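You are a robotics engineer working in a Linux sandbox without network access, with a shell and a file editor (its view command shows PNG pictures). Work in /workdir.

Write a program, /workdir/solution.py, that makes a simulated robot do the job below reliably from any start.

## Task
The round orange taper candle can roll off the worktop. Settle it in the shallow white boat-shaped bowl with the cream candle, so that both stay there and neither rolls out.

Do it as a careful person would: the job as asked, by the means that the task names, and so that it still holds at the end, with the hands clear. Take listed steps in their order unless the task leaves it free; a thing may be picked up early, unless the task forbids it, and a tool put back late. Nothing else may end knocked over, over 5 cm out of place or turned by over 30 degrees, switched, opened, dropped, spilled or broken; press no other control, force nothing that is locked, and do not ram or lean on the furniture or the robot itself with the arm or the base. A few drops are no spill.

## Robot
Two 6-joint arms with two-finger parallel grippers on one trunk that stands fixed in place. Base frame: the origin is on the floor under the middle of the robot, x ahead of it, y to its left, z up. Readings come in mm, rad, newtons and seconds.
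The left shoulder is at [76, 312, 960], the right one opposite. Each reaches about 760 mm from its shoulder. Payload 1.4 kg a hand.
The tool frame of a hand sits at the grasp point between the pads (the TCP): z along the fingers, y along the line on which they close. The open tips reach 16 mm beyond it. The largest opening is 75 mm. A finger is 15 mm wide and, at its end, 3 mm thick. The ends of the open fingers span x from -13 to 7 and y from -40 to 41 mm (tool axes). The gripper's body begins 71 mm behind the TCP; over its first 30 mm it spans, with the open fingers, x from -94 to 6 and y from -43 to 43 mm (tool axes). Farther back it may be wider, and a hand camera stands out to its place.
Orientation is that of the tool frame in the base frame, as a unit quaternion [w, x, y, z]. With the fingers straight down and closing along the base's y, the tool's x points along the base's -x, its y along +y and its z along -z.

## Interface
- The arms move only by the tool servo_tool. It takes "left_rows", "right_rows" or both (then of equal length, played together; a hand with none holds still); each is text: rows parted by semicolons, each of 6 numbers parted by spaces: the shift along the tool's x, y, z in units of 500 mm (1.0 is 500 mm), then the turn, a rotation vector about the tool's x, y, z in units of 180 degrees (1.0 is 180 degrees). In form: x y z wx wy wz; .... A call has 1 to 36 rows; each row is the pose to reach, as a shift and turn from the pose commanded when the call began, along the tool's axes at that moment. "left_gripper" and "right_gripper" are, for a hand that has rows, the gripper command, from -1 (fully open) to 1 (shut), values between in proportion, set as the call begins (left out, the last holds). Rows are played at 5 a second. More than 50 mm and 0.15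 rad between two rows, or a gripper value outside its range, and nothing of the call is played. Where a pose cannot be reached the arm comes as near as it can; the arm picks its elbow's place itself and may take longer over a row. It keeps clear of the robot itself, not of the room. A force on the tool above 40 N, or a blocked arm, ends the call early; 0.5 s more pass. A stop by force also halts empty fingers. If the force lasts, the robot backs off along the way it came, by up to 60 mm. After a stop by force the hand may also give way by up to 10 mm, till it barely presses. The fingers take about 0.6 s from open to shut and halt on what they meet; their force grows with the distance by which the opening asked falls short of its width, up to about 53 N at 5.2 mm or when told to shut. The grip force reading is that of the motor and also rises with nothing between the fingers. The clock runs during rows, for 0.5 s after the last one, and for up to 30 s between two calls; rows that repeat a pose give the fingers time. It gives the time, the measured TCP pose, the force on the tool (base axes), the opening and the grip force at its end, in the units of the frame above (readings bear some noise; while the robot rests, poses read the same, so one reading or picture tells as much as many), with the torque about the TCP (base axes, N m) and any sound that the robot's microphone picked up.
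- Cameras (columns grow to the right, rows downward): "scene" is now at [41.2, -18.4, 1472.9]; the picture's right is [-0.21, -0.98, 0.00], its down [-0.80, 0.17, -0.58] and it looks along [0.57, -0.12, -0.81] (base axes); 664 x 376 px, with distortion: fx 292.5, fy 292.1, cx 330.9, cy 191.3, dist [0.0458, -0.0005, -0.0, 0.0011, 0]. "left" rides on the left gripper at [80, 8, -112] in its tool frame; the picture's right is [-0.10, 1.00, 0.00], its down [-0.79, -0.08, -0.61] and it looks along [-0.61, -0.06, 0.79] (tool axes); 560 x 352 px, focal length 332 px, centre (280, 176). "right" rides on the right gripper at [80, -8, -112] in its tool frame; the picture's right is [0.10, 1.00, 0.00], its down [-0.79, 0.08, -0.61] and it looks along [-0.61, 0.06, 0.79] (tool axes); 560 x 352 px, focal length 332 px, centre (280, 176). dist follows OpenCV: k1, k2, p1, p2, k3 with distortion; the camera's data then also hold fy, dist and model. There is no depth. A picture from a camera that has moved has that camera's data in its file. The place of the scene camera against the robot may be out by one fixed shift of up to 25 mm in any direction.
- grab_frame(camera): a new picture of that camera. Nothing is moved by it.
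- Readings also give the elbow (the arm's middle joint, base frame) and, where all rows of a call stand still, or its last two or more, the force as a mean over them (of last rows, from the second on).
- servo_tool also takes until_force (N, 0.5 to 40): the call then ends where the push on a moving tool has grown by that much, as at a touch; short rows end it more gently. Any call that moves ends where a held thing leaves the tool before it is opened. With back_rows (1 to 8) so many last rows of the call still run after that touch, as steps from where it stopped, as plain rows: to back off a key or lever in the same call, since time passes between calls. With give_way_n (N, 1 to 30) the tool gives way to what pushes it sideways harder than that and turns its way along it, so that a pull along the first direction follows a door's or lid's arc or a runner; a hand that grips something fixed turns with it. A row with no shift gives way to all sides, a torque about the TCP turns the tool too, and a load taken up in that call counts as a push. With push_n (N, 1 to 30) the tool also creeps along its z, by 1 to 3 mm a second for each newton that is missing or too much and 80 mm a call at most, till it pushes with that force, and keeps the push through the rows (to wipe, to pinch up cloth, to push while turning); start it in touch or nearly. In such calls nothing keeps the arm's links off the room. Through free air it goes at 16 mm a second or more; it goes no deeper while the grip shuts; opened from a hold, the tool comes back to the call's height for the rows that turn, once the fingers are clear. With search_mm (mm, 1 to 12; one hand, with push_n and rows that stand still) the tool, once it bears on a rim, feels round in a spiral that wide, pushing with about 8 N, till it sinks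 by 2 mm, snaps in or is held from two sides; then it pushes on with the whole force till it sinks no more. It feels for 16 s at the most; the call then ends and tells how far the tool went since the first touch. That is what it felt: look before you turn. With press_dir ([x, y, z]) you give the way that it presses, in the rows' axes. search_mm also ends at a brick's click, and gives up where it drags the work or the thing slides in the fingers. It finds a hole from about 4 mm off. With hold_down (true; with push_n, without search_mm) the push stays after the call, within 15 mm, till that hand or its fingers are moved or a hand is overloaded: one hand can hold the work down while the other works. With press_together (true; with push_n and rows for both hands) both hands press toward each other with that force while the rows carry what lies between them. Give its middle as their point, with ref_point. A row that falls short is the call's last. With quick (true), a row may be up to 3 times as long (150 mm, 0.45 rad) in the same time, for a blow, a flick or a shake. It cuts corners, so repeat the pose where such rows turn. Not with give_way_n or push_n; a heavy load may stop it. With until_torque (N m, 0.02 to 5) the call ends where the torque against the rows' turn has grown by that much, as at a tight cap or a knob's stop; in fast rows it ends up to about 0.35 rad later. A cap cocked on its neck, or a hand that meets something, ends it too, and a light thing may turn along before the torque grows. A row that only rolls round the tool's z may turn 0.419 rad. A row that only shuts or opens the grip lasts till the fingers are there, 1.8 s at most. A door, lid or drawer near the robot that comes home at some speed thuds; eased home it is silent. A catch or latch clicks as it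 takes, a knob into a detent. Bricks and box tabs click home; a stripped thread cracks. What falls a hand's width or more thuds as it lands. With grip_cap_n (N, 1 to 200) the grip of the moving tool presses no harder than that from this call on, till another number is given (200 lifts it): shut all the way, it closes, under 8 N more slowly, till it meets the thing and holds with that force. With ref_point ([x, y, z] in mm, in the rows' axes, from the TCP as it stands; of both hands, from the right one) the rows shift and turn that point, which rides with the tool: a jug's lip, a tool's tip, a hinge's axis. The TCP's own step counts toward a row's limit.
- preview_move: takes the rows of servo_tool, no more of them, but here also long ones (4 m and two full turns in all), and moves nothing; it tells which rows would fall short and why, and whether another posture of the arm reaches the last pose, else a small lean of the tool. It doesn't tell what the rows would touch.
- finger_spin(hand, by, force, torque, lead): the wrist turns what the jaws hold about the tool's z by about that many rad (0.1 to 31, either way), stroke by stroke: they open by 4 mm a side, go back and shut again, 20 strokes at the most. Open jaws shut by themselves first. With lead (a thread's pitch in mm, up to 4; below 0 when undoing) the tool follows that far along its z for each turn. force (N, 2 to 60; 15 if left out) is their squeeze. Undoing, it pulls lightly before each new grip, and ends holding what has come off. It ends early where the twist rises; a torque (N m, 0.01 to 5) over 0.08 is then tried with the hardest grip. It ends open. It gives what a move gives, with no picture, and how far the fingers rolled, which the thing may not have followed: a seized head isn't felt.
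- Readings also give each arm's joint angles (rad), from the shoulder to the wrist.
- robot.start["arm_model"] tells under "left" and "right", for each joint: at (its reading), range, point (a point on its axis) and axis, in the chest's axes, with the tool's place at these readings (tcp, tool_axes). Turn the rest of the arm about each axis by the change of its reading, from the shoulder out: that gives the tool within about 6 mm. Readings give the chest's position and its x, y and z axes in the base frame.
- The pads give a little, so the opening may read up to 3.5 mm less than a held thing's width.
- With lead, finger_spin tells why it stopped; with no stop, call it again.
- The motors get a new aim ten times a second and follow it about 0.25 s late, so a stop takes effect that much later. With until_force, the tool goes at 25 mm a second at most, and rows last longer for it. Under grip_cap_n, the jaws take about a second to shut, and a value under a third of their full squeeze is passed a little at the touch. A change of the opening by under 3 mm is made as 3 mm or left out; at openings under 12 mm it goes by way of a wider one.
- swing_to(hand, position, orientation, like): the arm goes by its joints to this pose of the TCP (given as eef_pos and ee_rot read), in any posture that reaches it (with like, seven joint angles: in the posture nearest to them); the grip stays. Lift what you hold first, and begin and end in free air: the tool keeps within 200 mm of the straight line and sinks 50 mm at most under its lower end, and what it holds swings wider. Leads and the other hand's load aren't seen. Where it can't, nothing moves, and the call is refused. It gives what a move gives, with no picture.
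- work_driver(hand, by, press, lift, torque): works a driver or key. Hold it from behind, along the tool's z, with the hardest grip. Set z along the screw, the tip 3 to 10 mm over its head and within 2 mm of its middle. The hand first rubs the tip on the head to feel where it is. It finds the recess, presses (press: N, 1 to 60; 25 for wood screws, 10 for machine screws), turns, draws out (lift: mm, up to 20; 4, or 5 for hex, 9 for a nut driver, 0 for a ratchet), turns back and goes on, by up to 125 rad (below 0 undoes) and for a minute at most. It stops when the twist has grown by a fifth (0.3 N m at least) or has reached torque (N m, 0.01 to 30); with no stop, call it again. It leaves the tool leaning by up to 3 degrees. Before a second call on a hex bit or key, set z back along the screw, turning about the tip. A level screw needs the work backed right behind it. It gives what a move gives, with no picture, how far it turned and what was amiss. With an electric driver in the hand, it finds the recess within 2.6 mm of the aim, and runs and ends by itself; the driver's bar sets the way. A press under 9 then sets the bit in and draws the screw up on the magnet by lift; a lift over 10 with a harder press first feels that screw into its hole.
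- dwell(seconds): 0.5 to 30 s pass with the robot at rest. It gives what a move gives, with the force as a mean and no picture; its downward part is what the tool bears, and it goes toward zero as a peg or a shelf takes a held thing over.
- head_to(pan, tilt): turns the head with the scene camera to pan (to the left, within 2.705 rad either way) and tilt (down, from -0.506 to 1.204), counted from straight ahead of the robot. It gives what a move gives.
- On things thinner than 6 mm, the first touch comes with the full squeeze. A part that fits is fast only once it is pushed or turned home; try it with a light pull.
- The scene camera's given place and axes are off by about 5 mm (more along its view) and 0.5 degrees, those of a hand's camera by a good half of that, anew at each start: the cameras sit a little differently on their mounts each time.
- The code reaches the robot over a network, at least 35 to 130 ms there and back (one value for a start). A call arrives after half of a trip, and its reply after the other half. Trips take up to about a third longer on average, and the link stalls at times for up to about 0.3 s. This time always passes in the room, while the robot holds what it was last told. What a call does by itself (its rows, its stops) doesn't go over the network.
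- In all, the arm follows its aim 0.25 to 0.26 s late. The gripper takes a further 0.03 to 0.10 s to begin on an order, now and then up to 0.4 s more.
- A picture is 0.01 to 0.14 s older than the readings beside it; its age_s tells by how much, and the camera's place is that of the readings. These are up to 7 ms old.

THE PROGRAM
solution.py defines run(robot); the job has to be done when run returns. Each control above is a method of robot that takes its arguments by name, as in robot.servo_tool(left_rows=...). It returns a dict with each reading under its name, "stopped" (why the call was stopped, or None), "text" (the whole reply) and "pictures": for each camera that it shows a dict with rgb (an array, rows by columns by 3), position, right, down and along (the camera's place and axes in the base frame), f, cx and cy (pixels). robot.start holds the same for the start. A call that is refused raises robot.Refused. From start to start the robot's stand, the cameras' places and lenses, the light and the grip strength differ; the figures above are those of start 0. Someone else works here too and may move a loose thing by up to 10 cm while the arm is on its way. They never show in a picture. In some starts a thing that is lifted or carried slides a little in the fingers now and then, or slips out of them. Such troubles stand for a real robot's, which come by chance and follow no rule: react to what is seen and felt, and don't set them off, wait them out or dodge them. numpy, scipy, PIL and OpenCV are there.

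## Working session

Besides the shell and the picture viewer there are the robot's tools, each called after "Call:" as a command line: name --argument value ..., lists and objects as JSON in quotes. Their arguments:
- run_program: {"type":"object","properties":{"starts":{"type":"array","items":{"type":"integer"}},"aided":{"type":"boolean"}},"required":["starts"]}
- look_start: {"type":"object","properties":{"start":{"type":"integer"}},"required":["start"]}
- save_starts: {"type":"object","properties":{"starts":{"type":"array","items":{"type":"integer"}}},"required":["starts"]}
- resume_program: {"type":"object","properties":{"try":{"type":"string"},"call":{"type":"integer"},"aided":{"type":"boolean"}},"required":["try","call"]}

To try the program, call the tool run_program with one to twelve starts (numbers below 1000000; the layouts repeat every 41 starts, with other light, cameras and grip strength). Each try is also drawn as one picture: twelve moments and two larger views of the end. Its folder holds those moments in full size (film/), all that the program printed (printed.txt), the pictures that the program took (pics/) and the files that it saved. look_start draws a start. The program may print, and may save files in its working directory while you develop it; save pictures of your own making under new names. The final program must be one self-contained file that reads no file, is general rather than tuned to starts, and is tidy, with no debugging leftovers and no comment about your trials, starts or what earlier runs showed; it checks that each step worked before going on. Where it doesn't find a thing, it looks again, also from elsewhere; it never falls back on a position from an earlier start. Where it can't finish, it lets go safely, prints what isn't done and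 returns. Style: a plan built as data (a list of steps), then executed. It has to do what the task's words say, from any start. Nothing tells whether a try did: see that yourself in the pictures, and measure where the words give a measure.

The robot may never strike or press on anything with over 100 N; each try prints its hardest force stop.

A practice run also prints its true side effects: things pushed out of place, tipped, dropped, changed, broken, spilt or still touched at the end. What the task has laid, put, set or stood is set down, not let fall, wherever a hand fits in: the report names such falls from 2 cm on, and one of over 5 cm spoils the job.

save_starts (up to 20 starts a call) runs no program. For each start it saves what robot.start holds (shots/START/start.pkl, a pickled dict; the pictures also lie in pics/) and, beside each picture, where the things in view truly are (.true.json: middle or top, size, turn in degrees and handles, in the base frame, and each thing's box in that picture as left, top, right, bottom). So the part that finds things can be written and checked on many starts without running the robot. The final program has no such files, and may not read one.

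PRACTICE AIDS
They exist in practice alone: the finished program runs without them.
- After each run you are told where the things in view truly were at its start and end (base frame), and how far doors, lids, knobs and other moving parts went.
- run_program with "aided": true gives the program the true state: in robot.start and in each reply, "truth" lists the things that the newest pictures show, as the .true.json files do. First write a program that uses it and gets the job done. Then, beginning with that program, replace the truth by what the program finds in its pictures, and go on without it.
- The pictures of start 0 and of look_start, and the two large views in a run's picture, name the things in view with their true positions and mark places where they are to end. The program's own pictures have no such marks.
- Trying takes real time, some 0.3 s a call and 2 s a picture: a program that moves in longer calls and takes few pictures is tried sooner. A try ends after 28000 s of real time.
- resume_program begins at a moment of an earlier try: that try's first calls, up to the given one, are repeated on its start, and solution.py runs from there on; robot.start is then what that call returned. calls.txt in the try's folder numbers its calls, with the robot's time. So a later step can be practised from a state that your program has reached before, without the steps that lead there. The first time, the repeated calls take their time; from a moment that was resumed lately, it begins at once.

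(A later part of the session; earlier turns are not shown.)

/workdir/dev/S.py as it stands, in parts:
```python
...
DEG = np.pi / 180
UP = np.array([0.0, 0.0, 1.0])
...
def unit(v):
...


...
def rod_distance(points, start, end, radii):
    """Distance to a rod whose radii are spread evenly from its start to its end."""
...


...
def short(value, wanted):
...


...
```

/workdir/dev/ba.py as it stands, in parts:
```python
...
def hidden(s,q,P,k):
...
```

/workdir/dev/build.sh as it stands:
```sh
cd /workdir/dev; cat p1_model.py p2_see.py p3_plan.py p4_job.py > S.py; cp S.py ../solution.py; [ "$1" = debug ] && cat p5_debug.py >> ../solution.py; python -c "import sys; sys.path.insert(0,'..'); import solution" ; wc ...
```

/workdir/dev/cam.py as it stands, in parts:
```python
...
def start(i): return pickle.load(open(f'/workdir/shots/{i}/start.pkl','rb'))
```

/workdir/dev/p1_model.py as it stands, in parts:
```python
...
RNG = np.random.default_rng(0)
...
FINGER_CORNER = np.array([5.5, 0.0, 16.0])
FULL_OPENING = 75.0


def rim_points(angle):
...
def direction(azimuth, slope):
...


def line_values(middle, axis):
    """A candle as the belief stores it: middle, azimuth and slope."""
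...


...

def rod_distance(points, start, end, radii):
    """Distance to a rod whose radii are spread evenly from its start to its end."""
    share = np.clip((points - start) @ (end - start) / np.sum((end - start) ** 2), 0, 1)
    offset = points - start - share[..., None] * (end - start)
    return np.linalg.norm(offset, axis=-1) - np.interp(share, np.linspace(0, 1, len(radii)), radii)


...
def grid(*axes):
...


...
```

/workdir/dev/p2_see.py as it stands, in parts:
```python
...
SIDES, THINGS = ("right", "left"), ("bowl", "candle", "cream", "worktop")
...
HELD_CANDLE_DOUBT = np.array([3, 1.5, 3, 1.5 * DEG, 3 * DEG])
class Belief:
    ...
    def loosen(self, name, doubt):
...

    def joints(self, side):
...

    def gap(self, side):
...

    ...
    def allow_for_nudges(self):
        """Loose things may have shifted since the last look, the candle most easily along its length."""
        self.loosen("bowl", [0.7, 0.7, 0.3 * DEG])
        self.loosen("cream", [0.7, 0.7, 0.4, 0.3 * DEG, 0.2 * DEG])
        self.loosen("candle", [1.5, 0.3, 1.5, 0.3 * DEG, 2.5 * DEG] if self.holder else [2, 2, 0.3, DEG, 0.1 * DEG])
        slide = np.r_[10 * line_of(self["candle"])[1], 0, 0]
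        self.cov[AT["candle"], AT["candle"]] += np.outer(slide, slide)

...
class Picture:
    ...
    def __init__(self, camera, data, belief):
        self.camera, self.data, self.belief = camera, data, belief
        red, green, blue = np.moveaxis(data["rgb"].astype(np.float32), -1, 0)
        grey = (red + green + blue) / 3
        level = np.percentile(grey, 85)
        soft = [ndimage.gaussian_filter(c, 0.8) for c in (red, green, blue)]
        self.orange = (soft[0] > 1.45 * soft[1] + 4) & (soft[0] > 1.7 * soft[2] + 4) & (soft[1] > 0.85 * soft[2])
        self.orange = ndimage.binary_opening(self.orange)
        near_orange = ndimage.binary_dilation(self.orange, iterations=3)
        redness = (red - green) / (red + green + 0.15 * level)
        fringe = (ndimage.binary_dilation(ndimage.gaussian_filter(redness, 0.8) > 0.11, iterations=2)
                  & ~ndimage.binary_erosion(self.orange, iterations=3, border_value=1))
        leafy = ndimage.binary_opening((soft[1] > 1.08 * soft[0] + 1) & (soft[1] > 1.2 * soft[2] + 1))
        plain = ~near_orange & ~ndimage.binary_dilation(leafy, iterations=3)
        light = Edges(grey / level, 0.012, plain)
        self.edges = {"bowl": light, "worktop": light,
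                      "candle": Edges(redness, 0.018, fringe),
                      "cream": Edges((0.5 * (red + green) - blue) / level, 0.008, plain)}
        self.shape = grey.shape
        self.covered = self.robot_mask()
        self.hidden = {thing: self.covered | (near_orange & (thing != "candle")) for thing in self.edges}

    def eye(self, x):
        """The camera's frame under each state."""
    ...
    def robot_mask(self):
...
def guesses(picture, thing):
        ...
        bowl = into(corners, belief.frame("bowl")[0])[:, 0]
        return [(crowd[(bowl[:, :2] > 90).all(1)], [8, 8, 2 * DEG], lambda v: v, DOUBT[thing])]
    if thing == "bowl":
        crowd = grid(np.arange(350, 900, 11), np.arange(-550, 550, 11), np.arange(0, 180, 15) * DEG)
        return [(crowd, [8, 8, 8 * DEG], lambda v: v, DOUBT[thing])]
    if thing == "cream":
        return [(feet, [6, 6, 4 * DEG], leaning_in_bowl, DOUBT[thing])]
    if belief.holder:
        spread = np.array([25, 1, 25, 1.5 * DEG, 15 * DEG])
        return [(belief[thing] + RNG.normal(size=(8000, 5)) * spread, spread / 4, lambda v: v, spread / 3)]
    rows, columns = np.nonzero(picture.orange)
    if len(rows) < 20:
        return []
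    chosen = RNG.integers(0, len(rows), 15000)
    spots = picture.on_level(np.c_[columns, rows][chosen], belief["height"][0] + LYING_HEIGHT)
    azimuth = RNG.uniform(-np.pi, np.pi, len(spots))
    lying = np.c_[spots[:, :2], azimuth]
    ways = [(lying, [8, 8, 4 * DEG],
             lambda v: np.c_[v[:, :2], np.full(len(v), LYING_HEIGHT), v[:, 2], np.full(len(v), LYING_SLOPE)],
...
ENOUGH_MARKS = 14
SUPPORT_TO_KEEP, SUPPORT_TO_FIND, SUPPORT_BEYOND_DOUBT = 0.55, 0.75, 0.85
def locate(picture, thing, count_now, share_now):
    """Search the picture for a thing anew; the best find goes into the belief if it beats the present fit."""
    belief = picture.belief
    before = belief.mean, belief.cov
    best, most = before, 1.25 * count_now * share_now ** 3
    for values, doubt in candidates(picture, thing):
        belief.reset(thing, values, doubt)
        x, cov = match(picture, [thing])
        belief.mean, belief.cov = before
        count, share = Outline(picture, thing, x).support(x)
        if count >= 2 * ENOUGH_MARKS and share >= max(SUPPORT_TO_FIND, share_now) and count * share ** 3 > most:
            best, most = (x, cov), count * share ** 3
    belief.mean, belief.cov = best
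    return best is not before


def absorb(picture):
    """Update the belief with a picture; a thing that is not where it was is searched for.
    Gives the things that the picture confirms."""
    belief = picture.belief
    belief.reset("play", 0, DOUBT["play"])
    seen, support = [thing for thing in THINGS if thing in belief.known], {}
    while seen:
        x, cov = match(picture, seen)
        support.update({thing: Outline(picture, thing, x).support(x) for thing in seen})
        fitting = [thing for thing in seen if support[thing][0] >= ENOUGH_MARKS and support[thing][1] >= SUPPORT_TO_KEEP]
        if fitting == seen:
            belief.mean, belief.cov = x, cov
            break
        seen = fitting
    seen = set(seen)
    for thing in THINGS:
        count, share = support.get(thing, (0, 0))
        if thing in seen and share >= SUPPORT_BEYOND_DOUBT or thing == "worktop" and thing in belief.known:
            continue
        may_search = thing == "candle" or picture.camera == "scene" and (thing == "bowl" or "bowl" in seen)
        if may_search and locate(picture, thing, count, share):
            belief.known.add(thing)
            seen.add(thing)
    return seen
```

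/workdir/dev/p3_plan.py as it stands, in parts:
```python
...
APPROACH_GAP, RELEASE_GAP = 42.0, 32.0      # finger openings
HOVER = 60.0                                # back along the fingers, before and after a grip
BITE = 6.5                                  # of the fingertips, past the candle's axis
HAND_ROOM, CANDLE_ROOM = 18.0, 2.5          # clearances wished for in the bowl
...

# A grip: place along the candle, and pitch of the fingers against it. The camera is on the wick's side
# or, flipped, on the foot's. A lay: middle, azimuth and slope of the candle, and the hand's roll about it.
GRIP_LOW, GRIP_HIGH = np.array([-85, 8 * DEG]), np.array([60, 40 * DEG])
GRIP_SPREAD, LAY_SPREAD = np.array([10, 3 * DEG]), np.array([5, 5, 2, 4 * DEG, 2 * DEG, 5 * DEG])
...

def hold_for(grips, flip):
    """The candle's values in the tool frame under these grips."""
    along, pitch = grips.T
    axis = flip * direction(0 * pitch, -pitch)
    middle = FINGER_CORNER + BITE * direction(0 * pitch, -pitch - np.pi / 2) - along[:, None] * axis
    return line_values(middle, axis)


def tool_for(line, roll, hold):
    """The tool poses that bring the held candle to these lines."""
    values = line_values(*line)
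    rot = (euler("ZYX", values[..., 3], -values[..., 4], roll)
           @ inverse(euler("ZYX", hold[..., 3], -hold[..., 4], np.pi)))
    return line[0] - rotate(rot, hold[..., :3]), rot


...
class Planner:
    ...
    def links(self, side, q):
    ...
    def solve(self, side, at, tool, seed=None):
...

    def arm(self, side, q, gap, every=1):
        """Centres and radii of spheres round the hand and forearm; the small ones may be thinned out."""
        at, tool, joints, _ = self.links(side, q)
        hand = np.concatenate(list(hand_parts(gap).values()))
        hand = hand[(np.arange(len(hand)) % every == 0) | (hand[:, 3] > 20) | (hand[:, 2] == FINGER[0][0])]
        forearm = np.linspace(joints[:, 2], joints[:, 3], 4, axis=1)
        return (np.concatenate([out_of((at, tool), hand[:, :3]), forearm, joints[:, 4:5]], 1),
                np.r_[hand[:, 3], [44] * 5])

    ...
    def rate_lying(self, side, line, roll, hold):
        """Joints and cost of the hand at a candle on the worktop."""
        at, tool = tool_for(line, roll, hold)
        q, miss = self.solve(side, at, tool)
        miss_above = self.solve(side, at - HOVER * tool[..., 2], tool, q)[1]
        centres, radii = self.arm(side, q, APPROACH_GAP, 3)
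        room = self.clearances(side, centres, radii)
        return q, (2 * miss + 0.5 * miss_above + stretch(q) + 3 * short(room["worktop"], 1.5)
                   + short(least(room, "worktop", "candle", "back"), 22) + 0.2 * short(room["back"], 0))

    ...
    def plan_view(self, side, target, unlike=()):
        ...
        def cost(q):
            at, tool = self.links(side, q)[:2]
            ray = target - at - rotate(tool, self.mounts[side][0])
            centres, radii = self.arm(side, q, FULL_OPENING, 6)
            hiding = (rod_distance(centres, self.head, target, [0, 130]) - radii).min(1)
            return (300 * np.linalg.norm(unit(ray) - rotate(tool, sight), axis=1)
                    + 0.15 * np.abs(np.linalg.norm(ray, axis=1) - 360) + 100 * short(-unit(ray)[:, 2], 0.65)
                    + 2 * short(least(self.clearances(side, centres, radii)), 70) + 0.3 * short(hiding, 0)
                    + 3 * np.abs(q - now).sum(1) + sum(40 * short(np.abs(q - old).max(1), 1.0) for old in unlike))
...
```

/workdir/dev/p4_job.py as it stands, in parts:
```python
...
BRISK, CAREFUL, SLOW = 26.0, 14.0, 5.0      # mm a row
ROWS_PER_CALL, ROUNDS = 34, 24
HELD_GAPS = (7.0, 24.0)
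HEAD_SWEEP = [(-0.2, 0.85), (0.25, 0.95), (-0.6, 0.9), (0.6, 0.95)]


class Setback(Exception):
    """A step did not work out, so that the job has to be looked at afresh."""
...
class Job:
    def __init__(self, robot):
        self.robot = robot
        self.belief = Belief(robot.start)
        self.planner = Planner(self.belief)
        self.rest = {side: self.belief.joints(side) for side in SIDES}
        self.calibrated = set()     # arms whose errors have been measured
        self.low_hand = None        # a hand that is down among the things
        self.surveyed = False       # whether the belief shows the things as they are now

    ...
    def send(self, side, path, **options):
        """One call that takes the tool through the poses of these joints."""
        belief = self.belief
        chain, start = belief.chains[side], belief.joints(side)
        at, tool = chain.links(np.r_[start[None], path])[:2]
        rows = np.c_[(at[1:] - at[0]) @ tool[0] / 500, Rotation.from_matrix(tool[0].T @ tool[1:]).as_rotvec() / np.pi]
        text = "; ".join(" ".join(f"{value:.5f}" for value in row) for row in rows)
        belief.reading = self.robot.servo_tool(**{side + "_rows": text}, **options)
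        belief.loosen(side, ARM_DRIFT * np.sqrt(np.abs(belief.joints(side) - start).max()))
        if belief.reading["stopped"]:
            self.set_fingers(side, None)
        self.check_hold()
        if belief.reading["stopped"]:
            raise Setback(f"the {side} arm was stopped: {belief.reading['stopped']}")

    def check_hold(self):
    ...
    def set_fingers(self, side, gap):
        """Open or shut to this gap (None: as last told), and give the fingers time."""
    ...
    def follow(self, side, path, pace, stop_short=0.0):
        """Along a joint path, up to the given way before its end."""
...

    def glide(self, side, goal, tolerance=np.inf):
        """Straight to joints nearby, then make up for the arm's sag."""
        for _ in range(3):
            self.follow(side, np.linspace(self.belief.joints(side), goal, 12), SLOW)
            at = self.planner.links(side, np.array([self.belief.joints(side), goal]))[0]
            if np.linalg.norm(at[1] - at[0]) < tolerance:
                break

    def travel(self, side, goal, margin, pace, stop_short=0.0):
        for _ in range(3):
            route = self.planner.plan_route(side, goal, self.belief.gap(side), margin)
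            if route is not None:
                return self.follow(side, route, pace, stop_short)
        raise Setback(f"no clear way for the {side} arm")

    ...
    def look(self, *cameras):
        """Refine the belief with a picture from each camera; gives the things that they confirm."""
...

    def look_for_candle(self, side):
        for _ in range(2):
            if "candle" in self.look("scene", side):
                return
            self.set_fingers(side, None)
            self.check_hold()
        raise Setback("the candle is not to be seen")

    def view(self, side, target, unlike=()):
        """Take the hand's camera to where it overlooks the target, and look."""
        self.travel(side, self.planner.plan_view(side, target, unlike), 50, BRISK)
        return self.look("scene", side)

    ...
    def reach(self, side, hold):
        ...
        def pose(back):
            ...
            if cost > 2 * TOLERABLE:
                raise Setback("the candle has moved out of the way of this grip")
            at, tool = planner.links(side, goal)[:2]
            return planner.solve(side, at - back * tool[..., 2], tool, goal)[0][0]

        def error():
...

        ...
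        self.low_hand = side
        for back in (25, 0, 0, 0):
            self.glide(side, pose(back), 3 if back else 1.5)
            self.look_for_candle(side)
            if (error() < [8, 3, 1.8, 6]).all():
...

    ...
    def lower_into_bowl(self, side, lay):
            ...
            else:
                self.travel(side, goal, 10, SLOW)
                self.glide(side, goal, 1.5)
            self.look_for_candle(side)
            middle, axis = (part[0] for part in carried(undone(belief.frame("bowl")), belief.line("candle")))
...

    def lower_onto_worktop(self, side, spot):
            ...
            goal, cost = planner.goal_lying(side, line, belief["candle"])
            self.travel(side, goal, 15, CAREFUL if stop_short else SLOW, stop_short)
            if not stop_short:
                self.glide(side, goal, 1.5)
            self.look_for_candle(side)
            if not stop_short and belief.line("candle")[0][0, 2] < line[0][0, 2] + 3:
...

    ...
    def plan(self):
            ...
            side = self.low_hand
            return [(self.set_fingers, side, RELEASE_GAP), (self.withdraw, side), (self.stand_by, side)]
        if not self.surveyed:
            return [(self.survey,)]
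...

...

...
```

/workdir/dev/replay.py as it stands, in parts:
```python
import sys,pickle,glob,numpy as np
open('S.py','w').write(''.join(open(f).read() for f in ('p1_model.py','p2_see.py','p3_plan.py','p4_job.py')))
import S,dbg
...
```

View /workdir/pics/z.png

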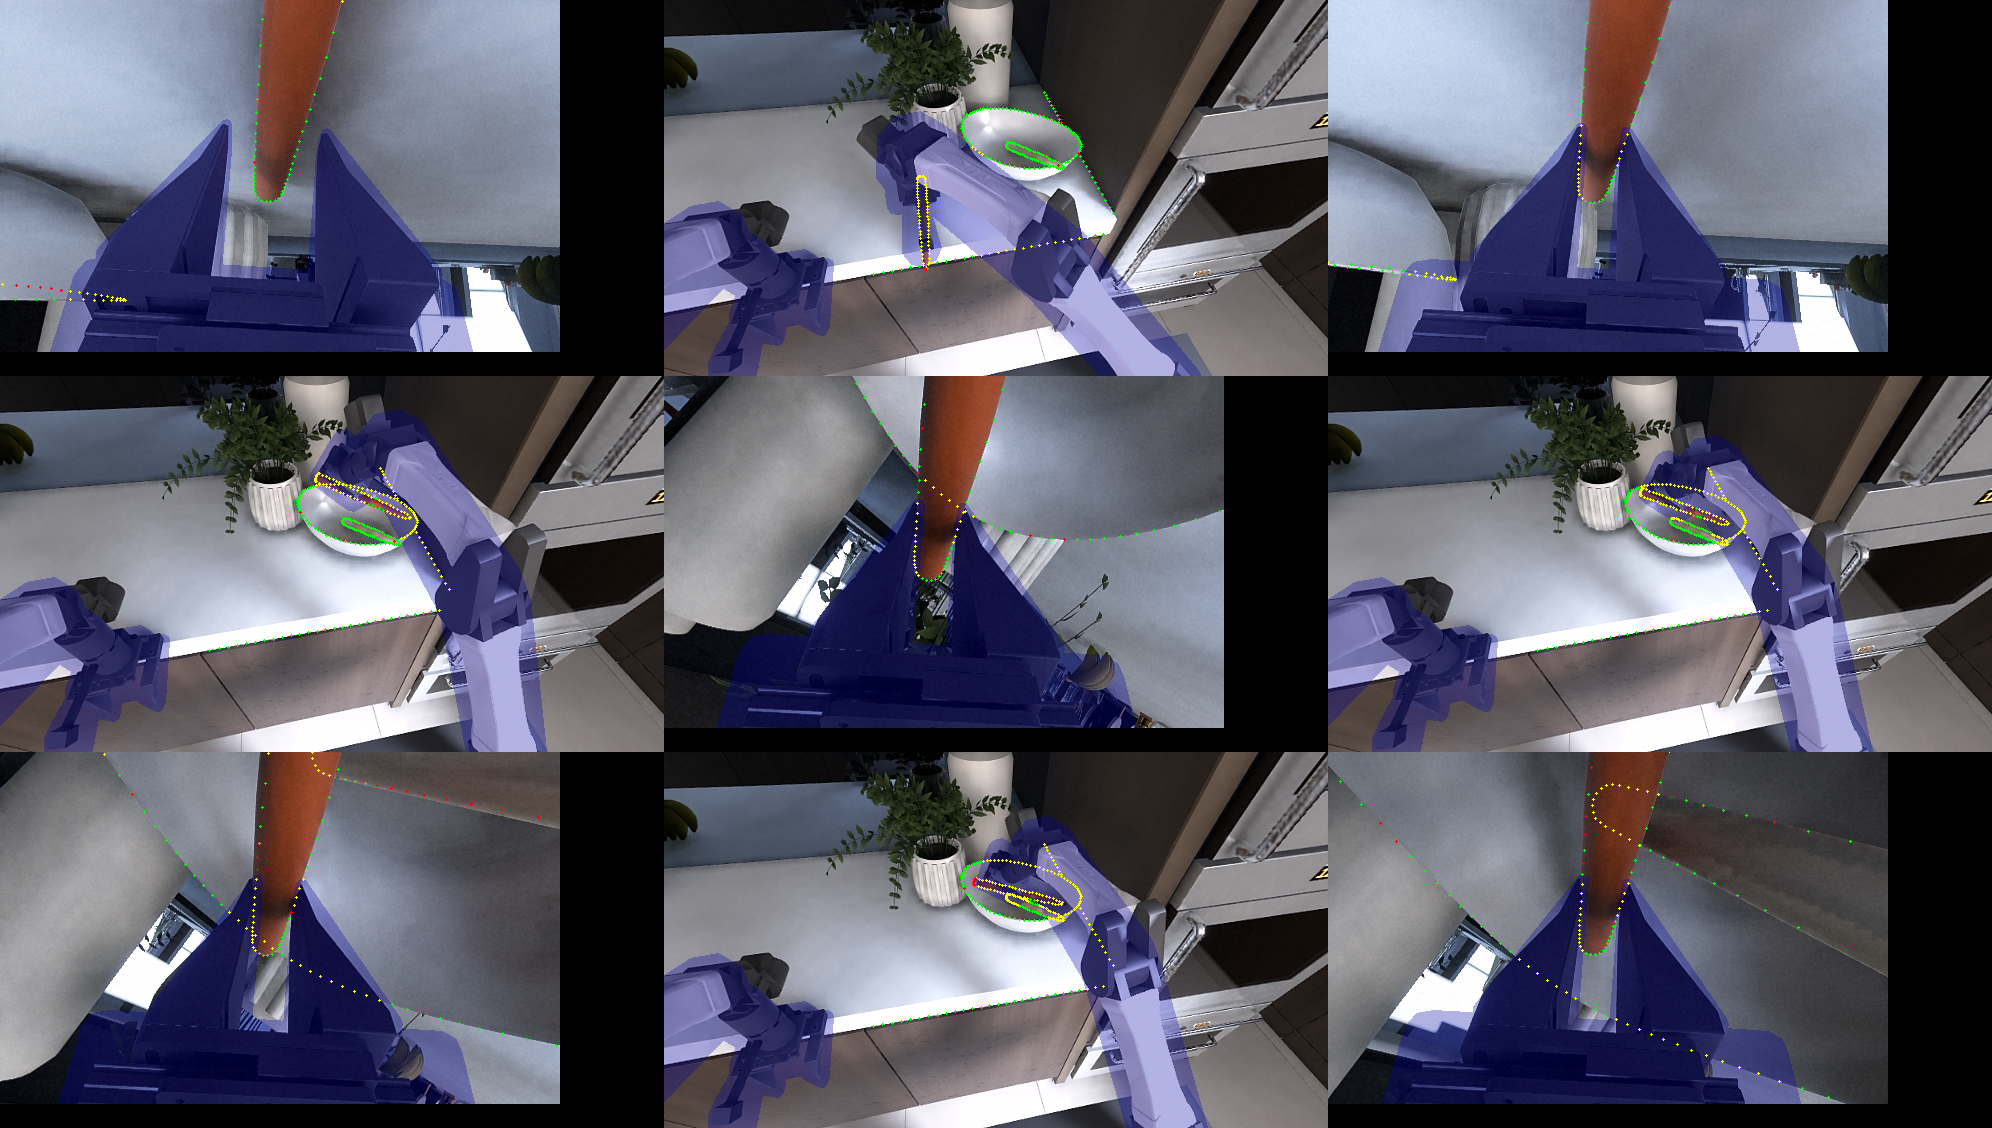

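```bash
cd /workdir/dev && cp -r . /tmp/dev_bak1 2>/dev/null; python - <<'E'
import re
def sub(f,a,b):
    s=open(f).read(); assert s.count(a)==1,(f,a,s.count(a)); open(f,'w').write(s.replace(a,b))
sub('p2_see.py','''        self.covered = self.robot_mask()
        self.hidden = {thing: self.covered | (near_orange & (thing != "candle")) for thing in self.edges}
''','''        self.covered = self.robot_mask()
        self.hidden = {thing: self.covered | near_orange for thing in self.edges}
        self.hidden["candle"] = self.covered & ~(ndimage.binary_dilation(self.orange) & (camera == "scene"))
''')
sub('p2_see.py','slide = np.r_[10 * line_of','slide = np.r_[(3 if self.holder else 7) * line_of')
sub('p2_see.py','''        self.loosen("bowl", [0.7, 0.7, 0.3 * DEG])
        self.loosen("cream", [0.7, 0.7, 0.4, 0.3 * DEG, 0.2 * DEG])
        self.loosen("candle", [1.5, 0.3, 1.5, 0.3 * DEG, 2.5 * DEG] if self.holder else [2, 2, 0.3, DEG, 0.1 * DEG])
''','''        self.loosen("bowl", [0.5, 0.5, 0.2 * DEG])
        self.loosen("cream", [0.5, 0.5, 0.3, 0.2 * DEG, 0.2 * DEG])
        self.loosen("candle", [1, 0.2, 1, 0.2 * DEG, 2 * DEG] if self.holder else [1.5, 1.5, 0.2, DEG, 0.1 * DEG])
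''')
sub('p2_see.py','''    best, most = before, 1.25 * count_now * share_now ** 3
''','''    best, most = before, 1.25 * count_now * share_now ** 3
    enough = ENOUGH_MARKS if thing == "candle" and belief.holder else 2 * ENOUGH_MARKS
''')
sub('p2_see.py','if count >= 2 * ENOUGH_MARKS and share','if count >= enough and share')
sub('p3_plan.py','BITE = 6.5  ','BITE = 7.8  ')
sub('p3_plan.py','3 * short(room["worktop"], 1.5)','3 * short(room["worktop"], 0)')
sub('p3_plan.py','''            hiding = (rod_distance(centres, self.head, target, [0, 130]) - radii).min(1)
''','''            hiding = (rod_distance(centres, self.head, target, [0, 150]) - radii).min(1)
''')
sub('p3_plan.py','0.3 * short(hiding, 0)','0.6 * short(hiding, 0)')

sub('p4_job.py','''HELD_GAPS = (7.0, 24.0)
''','''HELD_GAPS = (7.0, 24.0)
JOINT_LAG = np.array([0.13, 0.5, 0.2, 0.2, 0.2, 0.2]) * DEG     # friction holds a joint back by at least this
SETTLED = np.array([2.0, 1.2])              # across and in height
''')
sub('p4_job.py','''        self.calibrated = set()     # arms''','''        self.lead = {side: np.zeros(6) for side in SIDES}       # of each joint's aim, against its friction
        self.calibrated = set()     # arms''')
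sub('p4_job.py','''        at, tool = chain.links(np.r_[start[None], path])[:2]
''','''        leads = [self.lead[side]]
        for step in np.diff(np.r_[start[None], path], axis=0):
            leads.append(np.clip(leads[-1] + 10 * step, -JOINT_LAG, JOINT_LAG))
        self.lead[side] = leads[-1]
        at, tool = chain.links(np.r_[start[None], path] + leads - leads[0])[:2]
''')
s=open('p4_job.py').read()
a=s.index('    def glide('); b=s.index('    def travel(')
s=s[:a]+'''    def glide(self, side, goal):
        self.follow(side, np.linspace(self.belief.joints(side), goal, 12), SLOW)

    def settle(self, side, goal):
        """Make up for the arm's sag with the shoulder alone, so that no other joint sticks and slips."""
        target = self.planner.links(side, goal)[0][0]
        for _ in range(4):
            q = self.belief.joints(side)
            at, _, points, axes = (part[0] for part in self.planner.links(side, q))
            effect = np.cross(axes[:2], at - points[:2])
            miss = unit(effect) @ (target - at)
            if (np.abs(miss) < SETTLED).all():
                return
            q[:2] += miss * (np.abs(miss) >= SETTLED) / np.linalg.norm(effect, axis=1)
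            self.send(side, np.array([q] * 3))

    def descend(self, side, goal):
        """Straight to joints nearby, coming to rest from above."""
        self.glide(side, self.planner.shifted(side, goal, 4 * UP))
        self.settle(side, goal)

'''+s[b:]
a=s.index('    def look_for_candle('); b=s.index('    def view(')
s=s[:a]+'''    def look_for_candle(self, side):
        """A lying candle has to show in the hand's camera; for a held one the head's will do."""
        for _ in range(2):
            from_head, from_hand = self.look("scene"), self.look(side)
            if "candle" in from_hand or "candle" in from_head and self.belief.holder:
                return
            self.set_fingers(side, None)
            self.check_hold()
        raise Setback("the candle is not to be seen")

'''+s[b:]
open('p4_job.py','w').write(s)
sub('p4_job.py','''            at, tool = planner.links(side, goal)[:2]
            return planner.solve(side, at - back * tool[..., 2], tool, goal)[0][0]
''','''            return planner.shifted(side, goal, -back * planner.links(side, goal)[1][0, :, 2])
''')
sub('p4_job.py','''        for back in (25, 0, 0, 0):
            self.glide(side, pose(back), 3 if back else 1.5)
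''','''        for move, back in ((self.descend, 25), (self.descend, 0), (self.settle, 0), (self.settle, 0)):
            move(side, pose(back))
''')
sub('p4_job.py','''                self.travel(side, goal, 10, SLOW)
                self.glide(side, goal, 1.5)
''','''                self.travel(side, planner.shifted(side, goal, 4 * UP), 10, SLOW)
                self.settle(side, goal)
''')
sub('p4_job.py','''            self.travel(side, goal, 15, CAREFUL if stop_short else SLOW, stop_short)
            if not stop_short:
                self.glide(side, goal, 1.5)
''','''            self.travel(side, planner.shifted(side, goal, 4 * UP), 15, CAREFUL if stop_short else SLOW, stop_short)
            if not stop_short:
                self.settle(side, goal)
''')
sub('p3_plan.py','''    def arm(self, side, q, gap, every=1):
''','''    def shifted(self, side, q, shift):
        """The joints that shift the tool from where these joints put it."""
        at, tool = self.links(side, q)[:2]
        return self.solve(side, at + shift, tool, q)[0][0]

    def arm(self, side, q, gap, every=1):
''')
sub('p4_job.py','''            return [(self.set_fingers, side, RELEASE_GAP), (self.withdraw, side), (self.stand_by, side)]
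''','''            return [(self.set_fingers, side, max(RELEASE_GAP, belief.gap(side))), (self.withdraw, side),
                    (self.stand_by, side)]
''')
E
sh build.sh debug; python replay.py 6 "[31,33,35,37]" 1.4 2
```

```text
1317 S.py
31 scene bo:76/0.96 ca:19/1.00 cr:64/1.00 wo:34/0.97 [ 31.8   0.  -10.9  -0.  -34.3] -> [ 58.7  -1.5 -40.   -5.6 -60. ] [925.5] [ 633.5 -204.4   51.3]
33 scene bo:39/0.92 ca:43/1.00 cr:64/1.00 wo:27/1.00 [ 31.6  -0.  -10.6   0.7 -35.1] -> [ 29.9   0.1  -9.1   0.7 -34.6] [925.5] [ 633.4 -204.4   51.3]
35 scene bo:35/0.97 ca:39/1.00 cr:42/1.00 wo:26/1.00 [ 28.2   0.   -6.9   0.7 -34.7] -> [ 29.5   0.   -8.    0.7 -34.2] [925.7] [ 633.3 -204.2   51.5]
37 scene bo:36/0.94 ca:38/1.00 cr:17/1.00 wo:25/1.00 [ 23.6  -0.3  -1.6   0.7 -34.7] -> [ 31.3  -0.4  -7.7   0.8 -34.6] [925.8] [ 633.  -204.2   51.5]
```

View /workdir/pics/z.png

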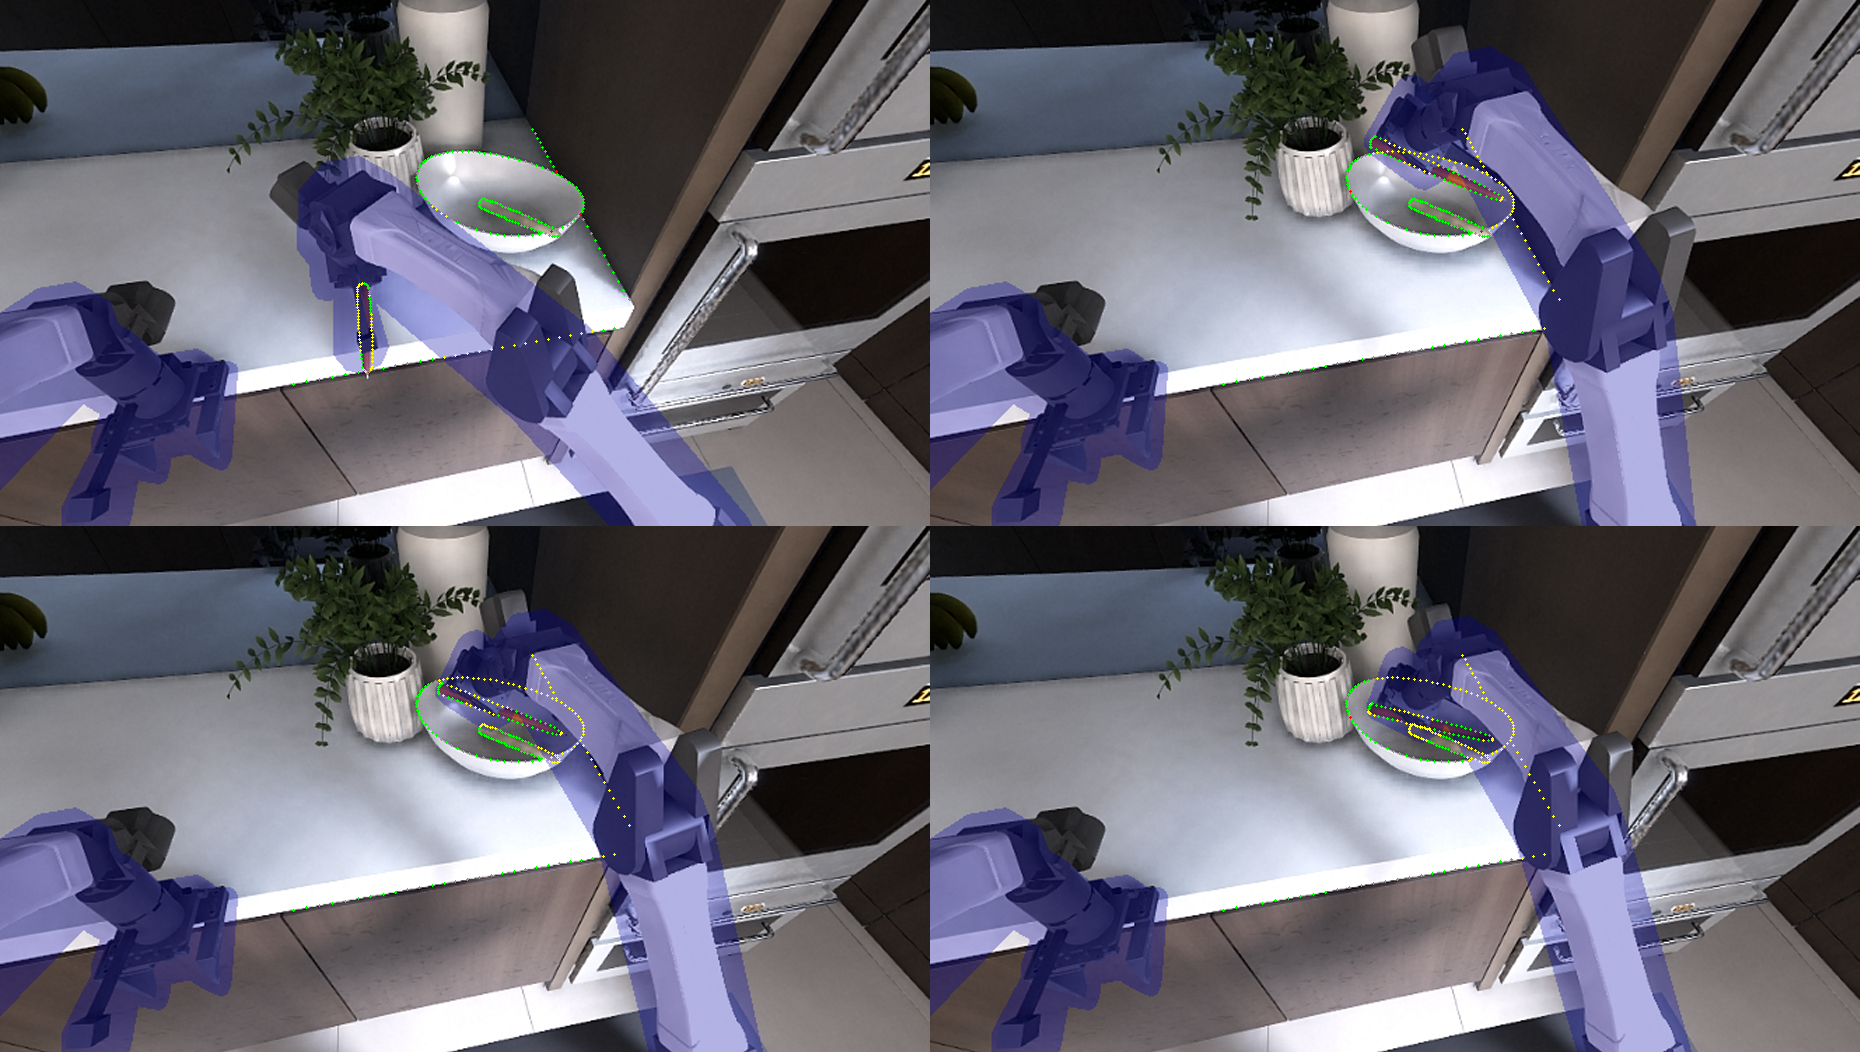

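```bash
cd /workdir/dev && cat > ed.py <<'E'
def sub(f,a,b):
    s=open(f).read(); assert s.count(a)==1,(f,a,s.count(a)); open(f,'w').write(s.replace(a,b))
def between(f,a,b,new):
    s=open(f).read(); i=s.index(a); j=s.index(b,i); open(f,'w').write(s[:i]+new+s[j:])
E
python - <<'E'
from ed import *
sub('p2_see.py','''        spread = np.array([25, 1, 25, 1.5 * DEG, 15 * DEG])
        return [(belief[thing] + RNG.normal(size=(8000, 5)) * spread, spread / 4, lambda v: v, spread / 3)]
''','''        flip = np.sign(np.cos(belief[thing][3]))
        grips = grid(np.arange(-104, 105, 8), np.arange(-60, 90, 4) * DEG, np.arange(0, 19, 3))
        return [(grips, [6, 3 * DEG, 2], lambda v: hold_for(v[:, :2], flip, np.clip(v[:, 2:], 0, 20)),
                 HELD_CANDLE_DOUBT)]
''')
sub('p2_see.py','enough = ENOUGH_MARKS if thing == "candle" and belief.holder else 2 * ENOUGH_MARKS','enough = ENOUGH_MARKS if thing == "candle" and belief.holder == picture.camera else 2 * ENOUGH_MARKS')
sub('p2_see.py','''        if thing in seen and share >= SUPPORT_BEYOND_DOUBT or thing == "worktop" and thing in belief.known:
''','''        if count >= ENOUGH_MARKS / 2 and share >= SUPPORT_BEYOND_DOUBT or thing == "worktop" and thing in belief.known:
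''')
between('p3_plan.py','def hold_for(','def tool_for(','')
sub('p3_plan.py','BITE = 7.8                                  # of the fingertips, past the candle\'s axis\n','')
sub('p1_model.py','FULL_OPENING = 75.0\n','FULL_OPENING = 75.0\nBITE = 7.8      # how far the fingers\' corner reaches past the axis of a candle that they grip\n')
sub('p1_model.py','def rod_distance(','''def hold_for(grips, flip, bite=BITE):
    """The candle's values in the tool frame, from rows of: place along it, and pitch of the fingers against it.
    The camera is on the wick's side or, with a flip of -1, on the foot's."""
    along, pitch = grips.T
    axis = flip * direction(0 * pitch, -pitch)
    middle = FINGER_CORNER + bite * direction(0 * pitch, -pitch - np.pi / 2) - along[:, None] * axis
    return line_values(middle, axis)


def rod_distance(''')
sub('p3_plan.py','''# A grip: place along the candle, and pitch of the fingers against it. The camera is on the wick's side
# or, flipped, on the foot's. A lay: middle, azimuth and slope of the candle, and the hand's roll about it.
''','''# A grip: place along the candle, and pitch of the fingers against it.
# A lay: middle, azimuth and slope of the candle, and the hand's roll about it.
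''')
E
python replay.py 6 "[31,32,33,34,35,36,37,38]" 1.4 2; sh build.sh debug
```

```text
31 scene bo:76/0.96 ca!:10/0.70 cr:64/1.00 wo:34/0.97 [ 31.8   0.  -10.9  -0.  -34.3] -> [ 31.8   0.  -10.9   0.  -34.3] [925.5] [ 633.6 -204.4   51.3]
32 right bo!:11/1.00 ca:25/1.00 cr!:0/0.00 wo!:0/0.00 [ 31.8   0.  -10.9   0.  -34.3] -> [ 31.2  -0.  -10.2   0.8 -34.9] [925.5] [ 633.5 -204.5   51.3]
33 scene bo:39/0.92 ca:43/1.00 cr:64/1.00 wo:27/1.00 [ 31.6  -0.  -10.6   0.7 -35.1] -> [ 29.9   0.1  -9.1   0.7 -34.6] [925.5] [ 633.4 -204.4   51.3]
34 right bo:27/0.93 ca:25/1.00 cr!:0/0.00 wo!:0/0.00 [ 31.6  -0.  -10.6   0.7 -35.1] -> [ 29.4  -0.2  -8.6   0.6 -34.5] [925.5] [ 633.4 -204.3   51.5]
35 scene bo:35/0.97 ca:39/1.00 cr:42/1.00 wo:26/1.00 [ 28.2   0.   -6.9   0.7 -34.7] -> [ 29.5   0.   -8.    0.7 -34.2] [925.7] [ 633.3 -204.2   51.5]
36 right bo:21/0.95 ca:26/0.96 cr!:12/0.83 wo!:0/0.00 [ 28.2   0.   -6.9   0.7 -34.7] -> [ 23.9  -0.5  -2.1   0.7 -34.6] [925.7] [ 633.2 -204.2   51.5]
37 scene bo:36/0.94 ca:38/1.00 cr:17/1.00 wo:25/1.00 [ 23.6  -0.3  -1.6   0.7 -34.7] -> [ 31.3  -0.4  -7.7   0.8 -34.6] [925.8] [ 633.  -204.2   51.5]
38 right bo:19/0.95 ca:25/1.00 cr:17/0.94 wo!:0/0.00 [ 23.6  -0.3  -1.6   0.7 -34.7] -> [ 28.   -0.2  -5.2   0.6 -34.3] [926.] [ 633.2 -204.    51.4]
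1320 S.py
```

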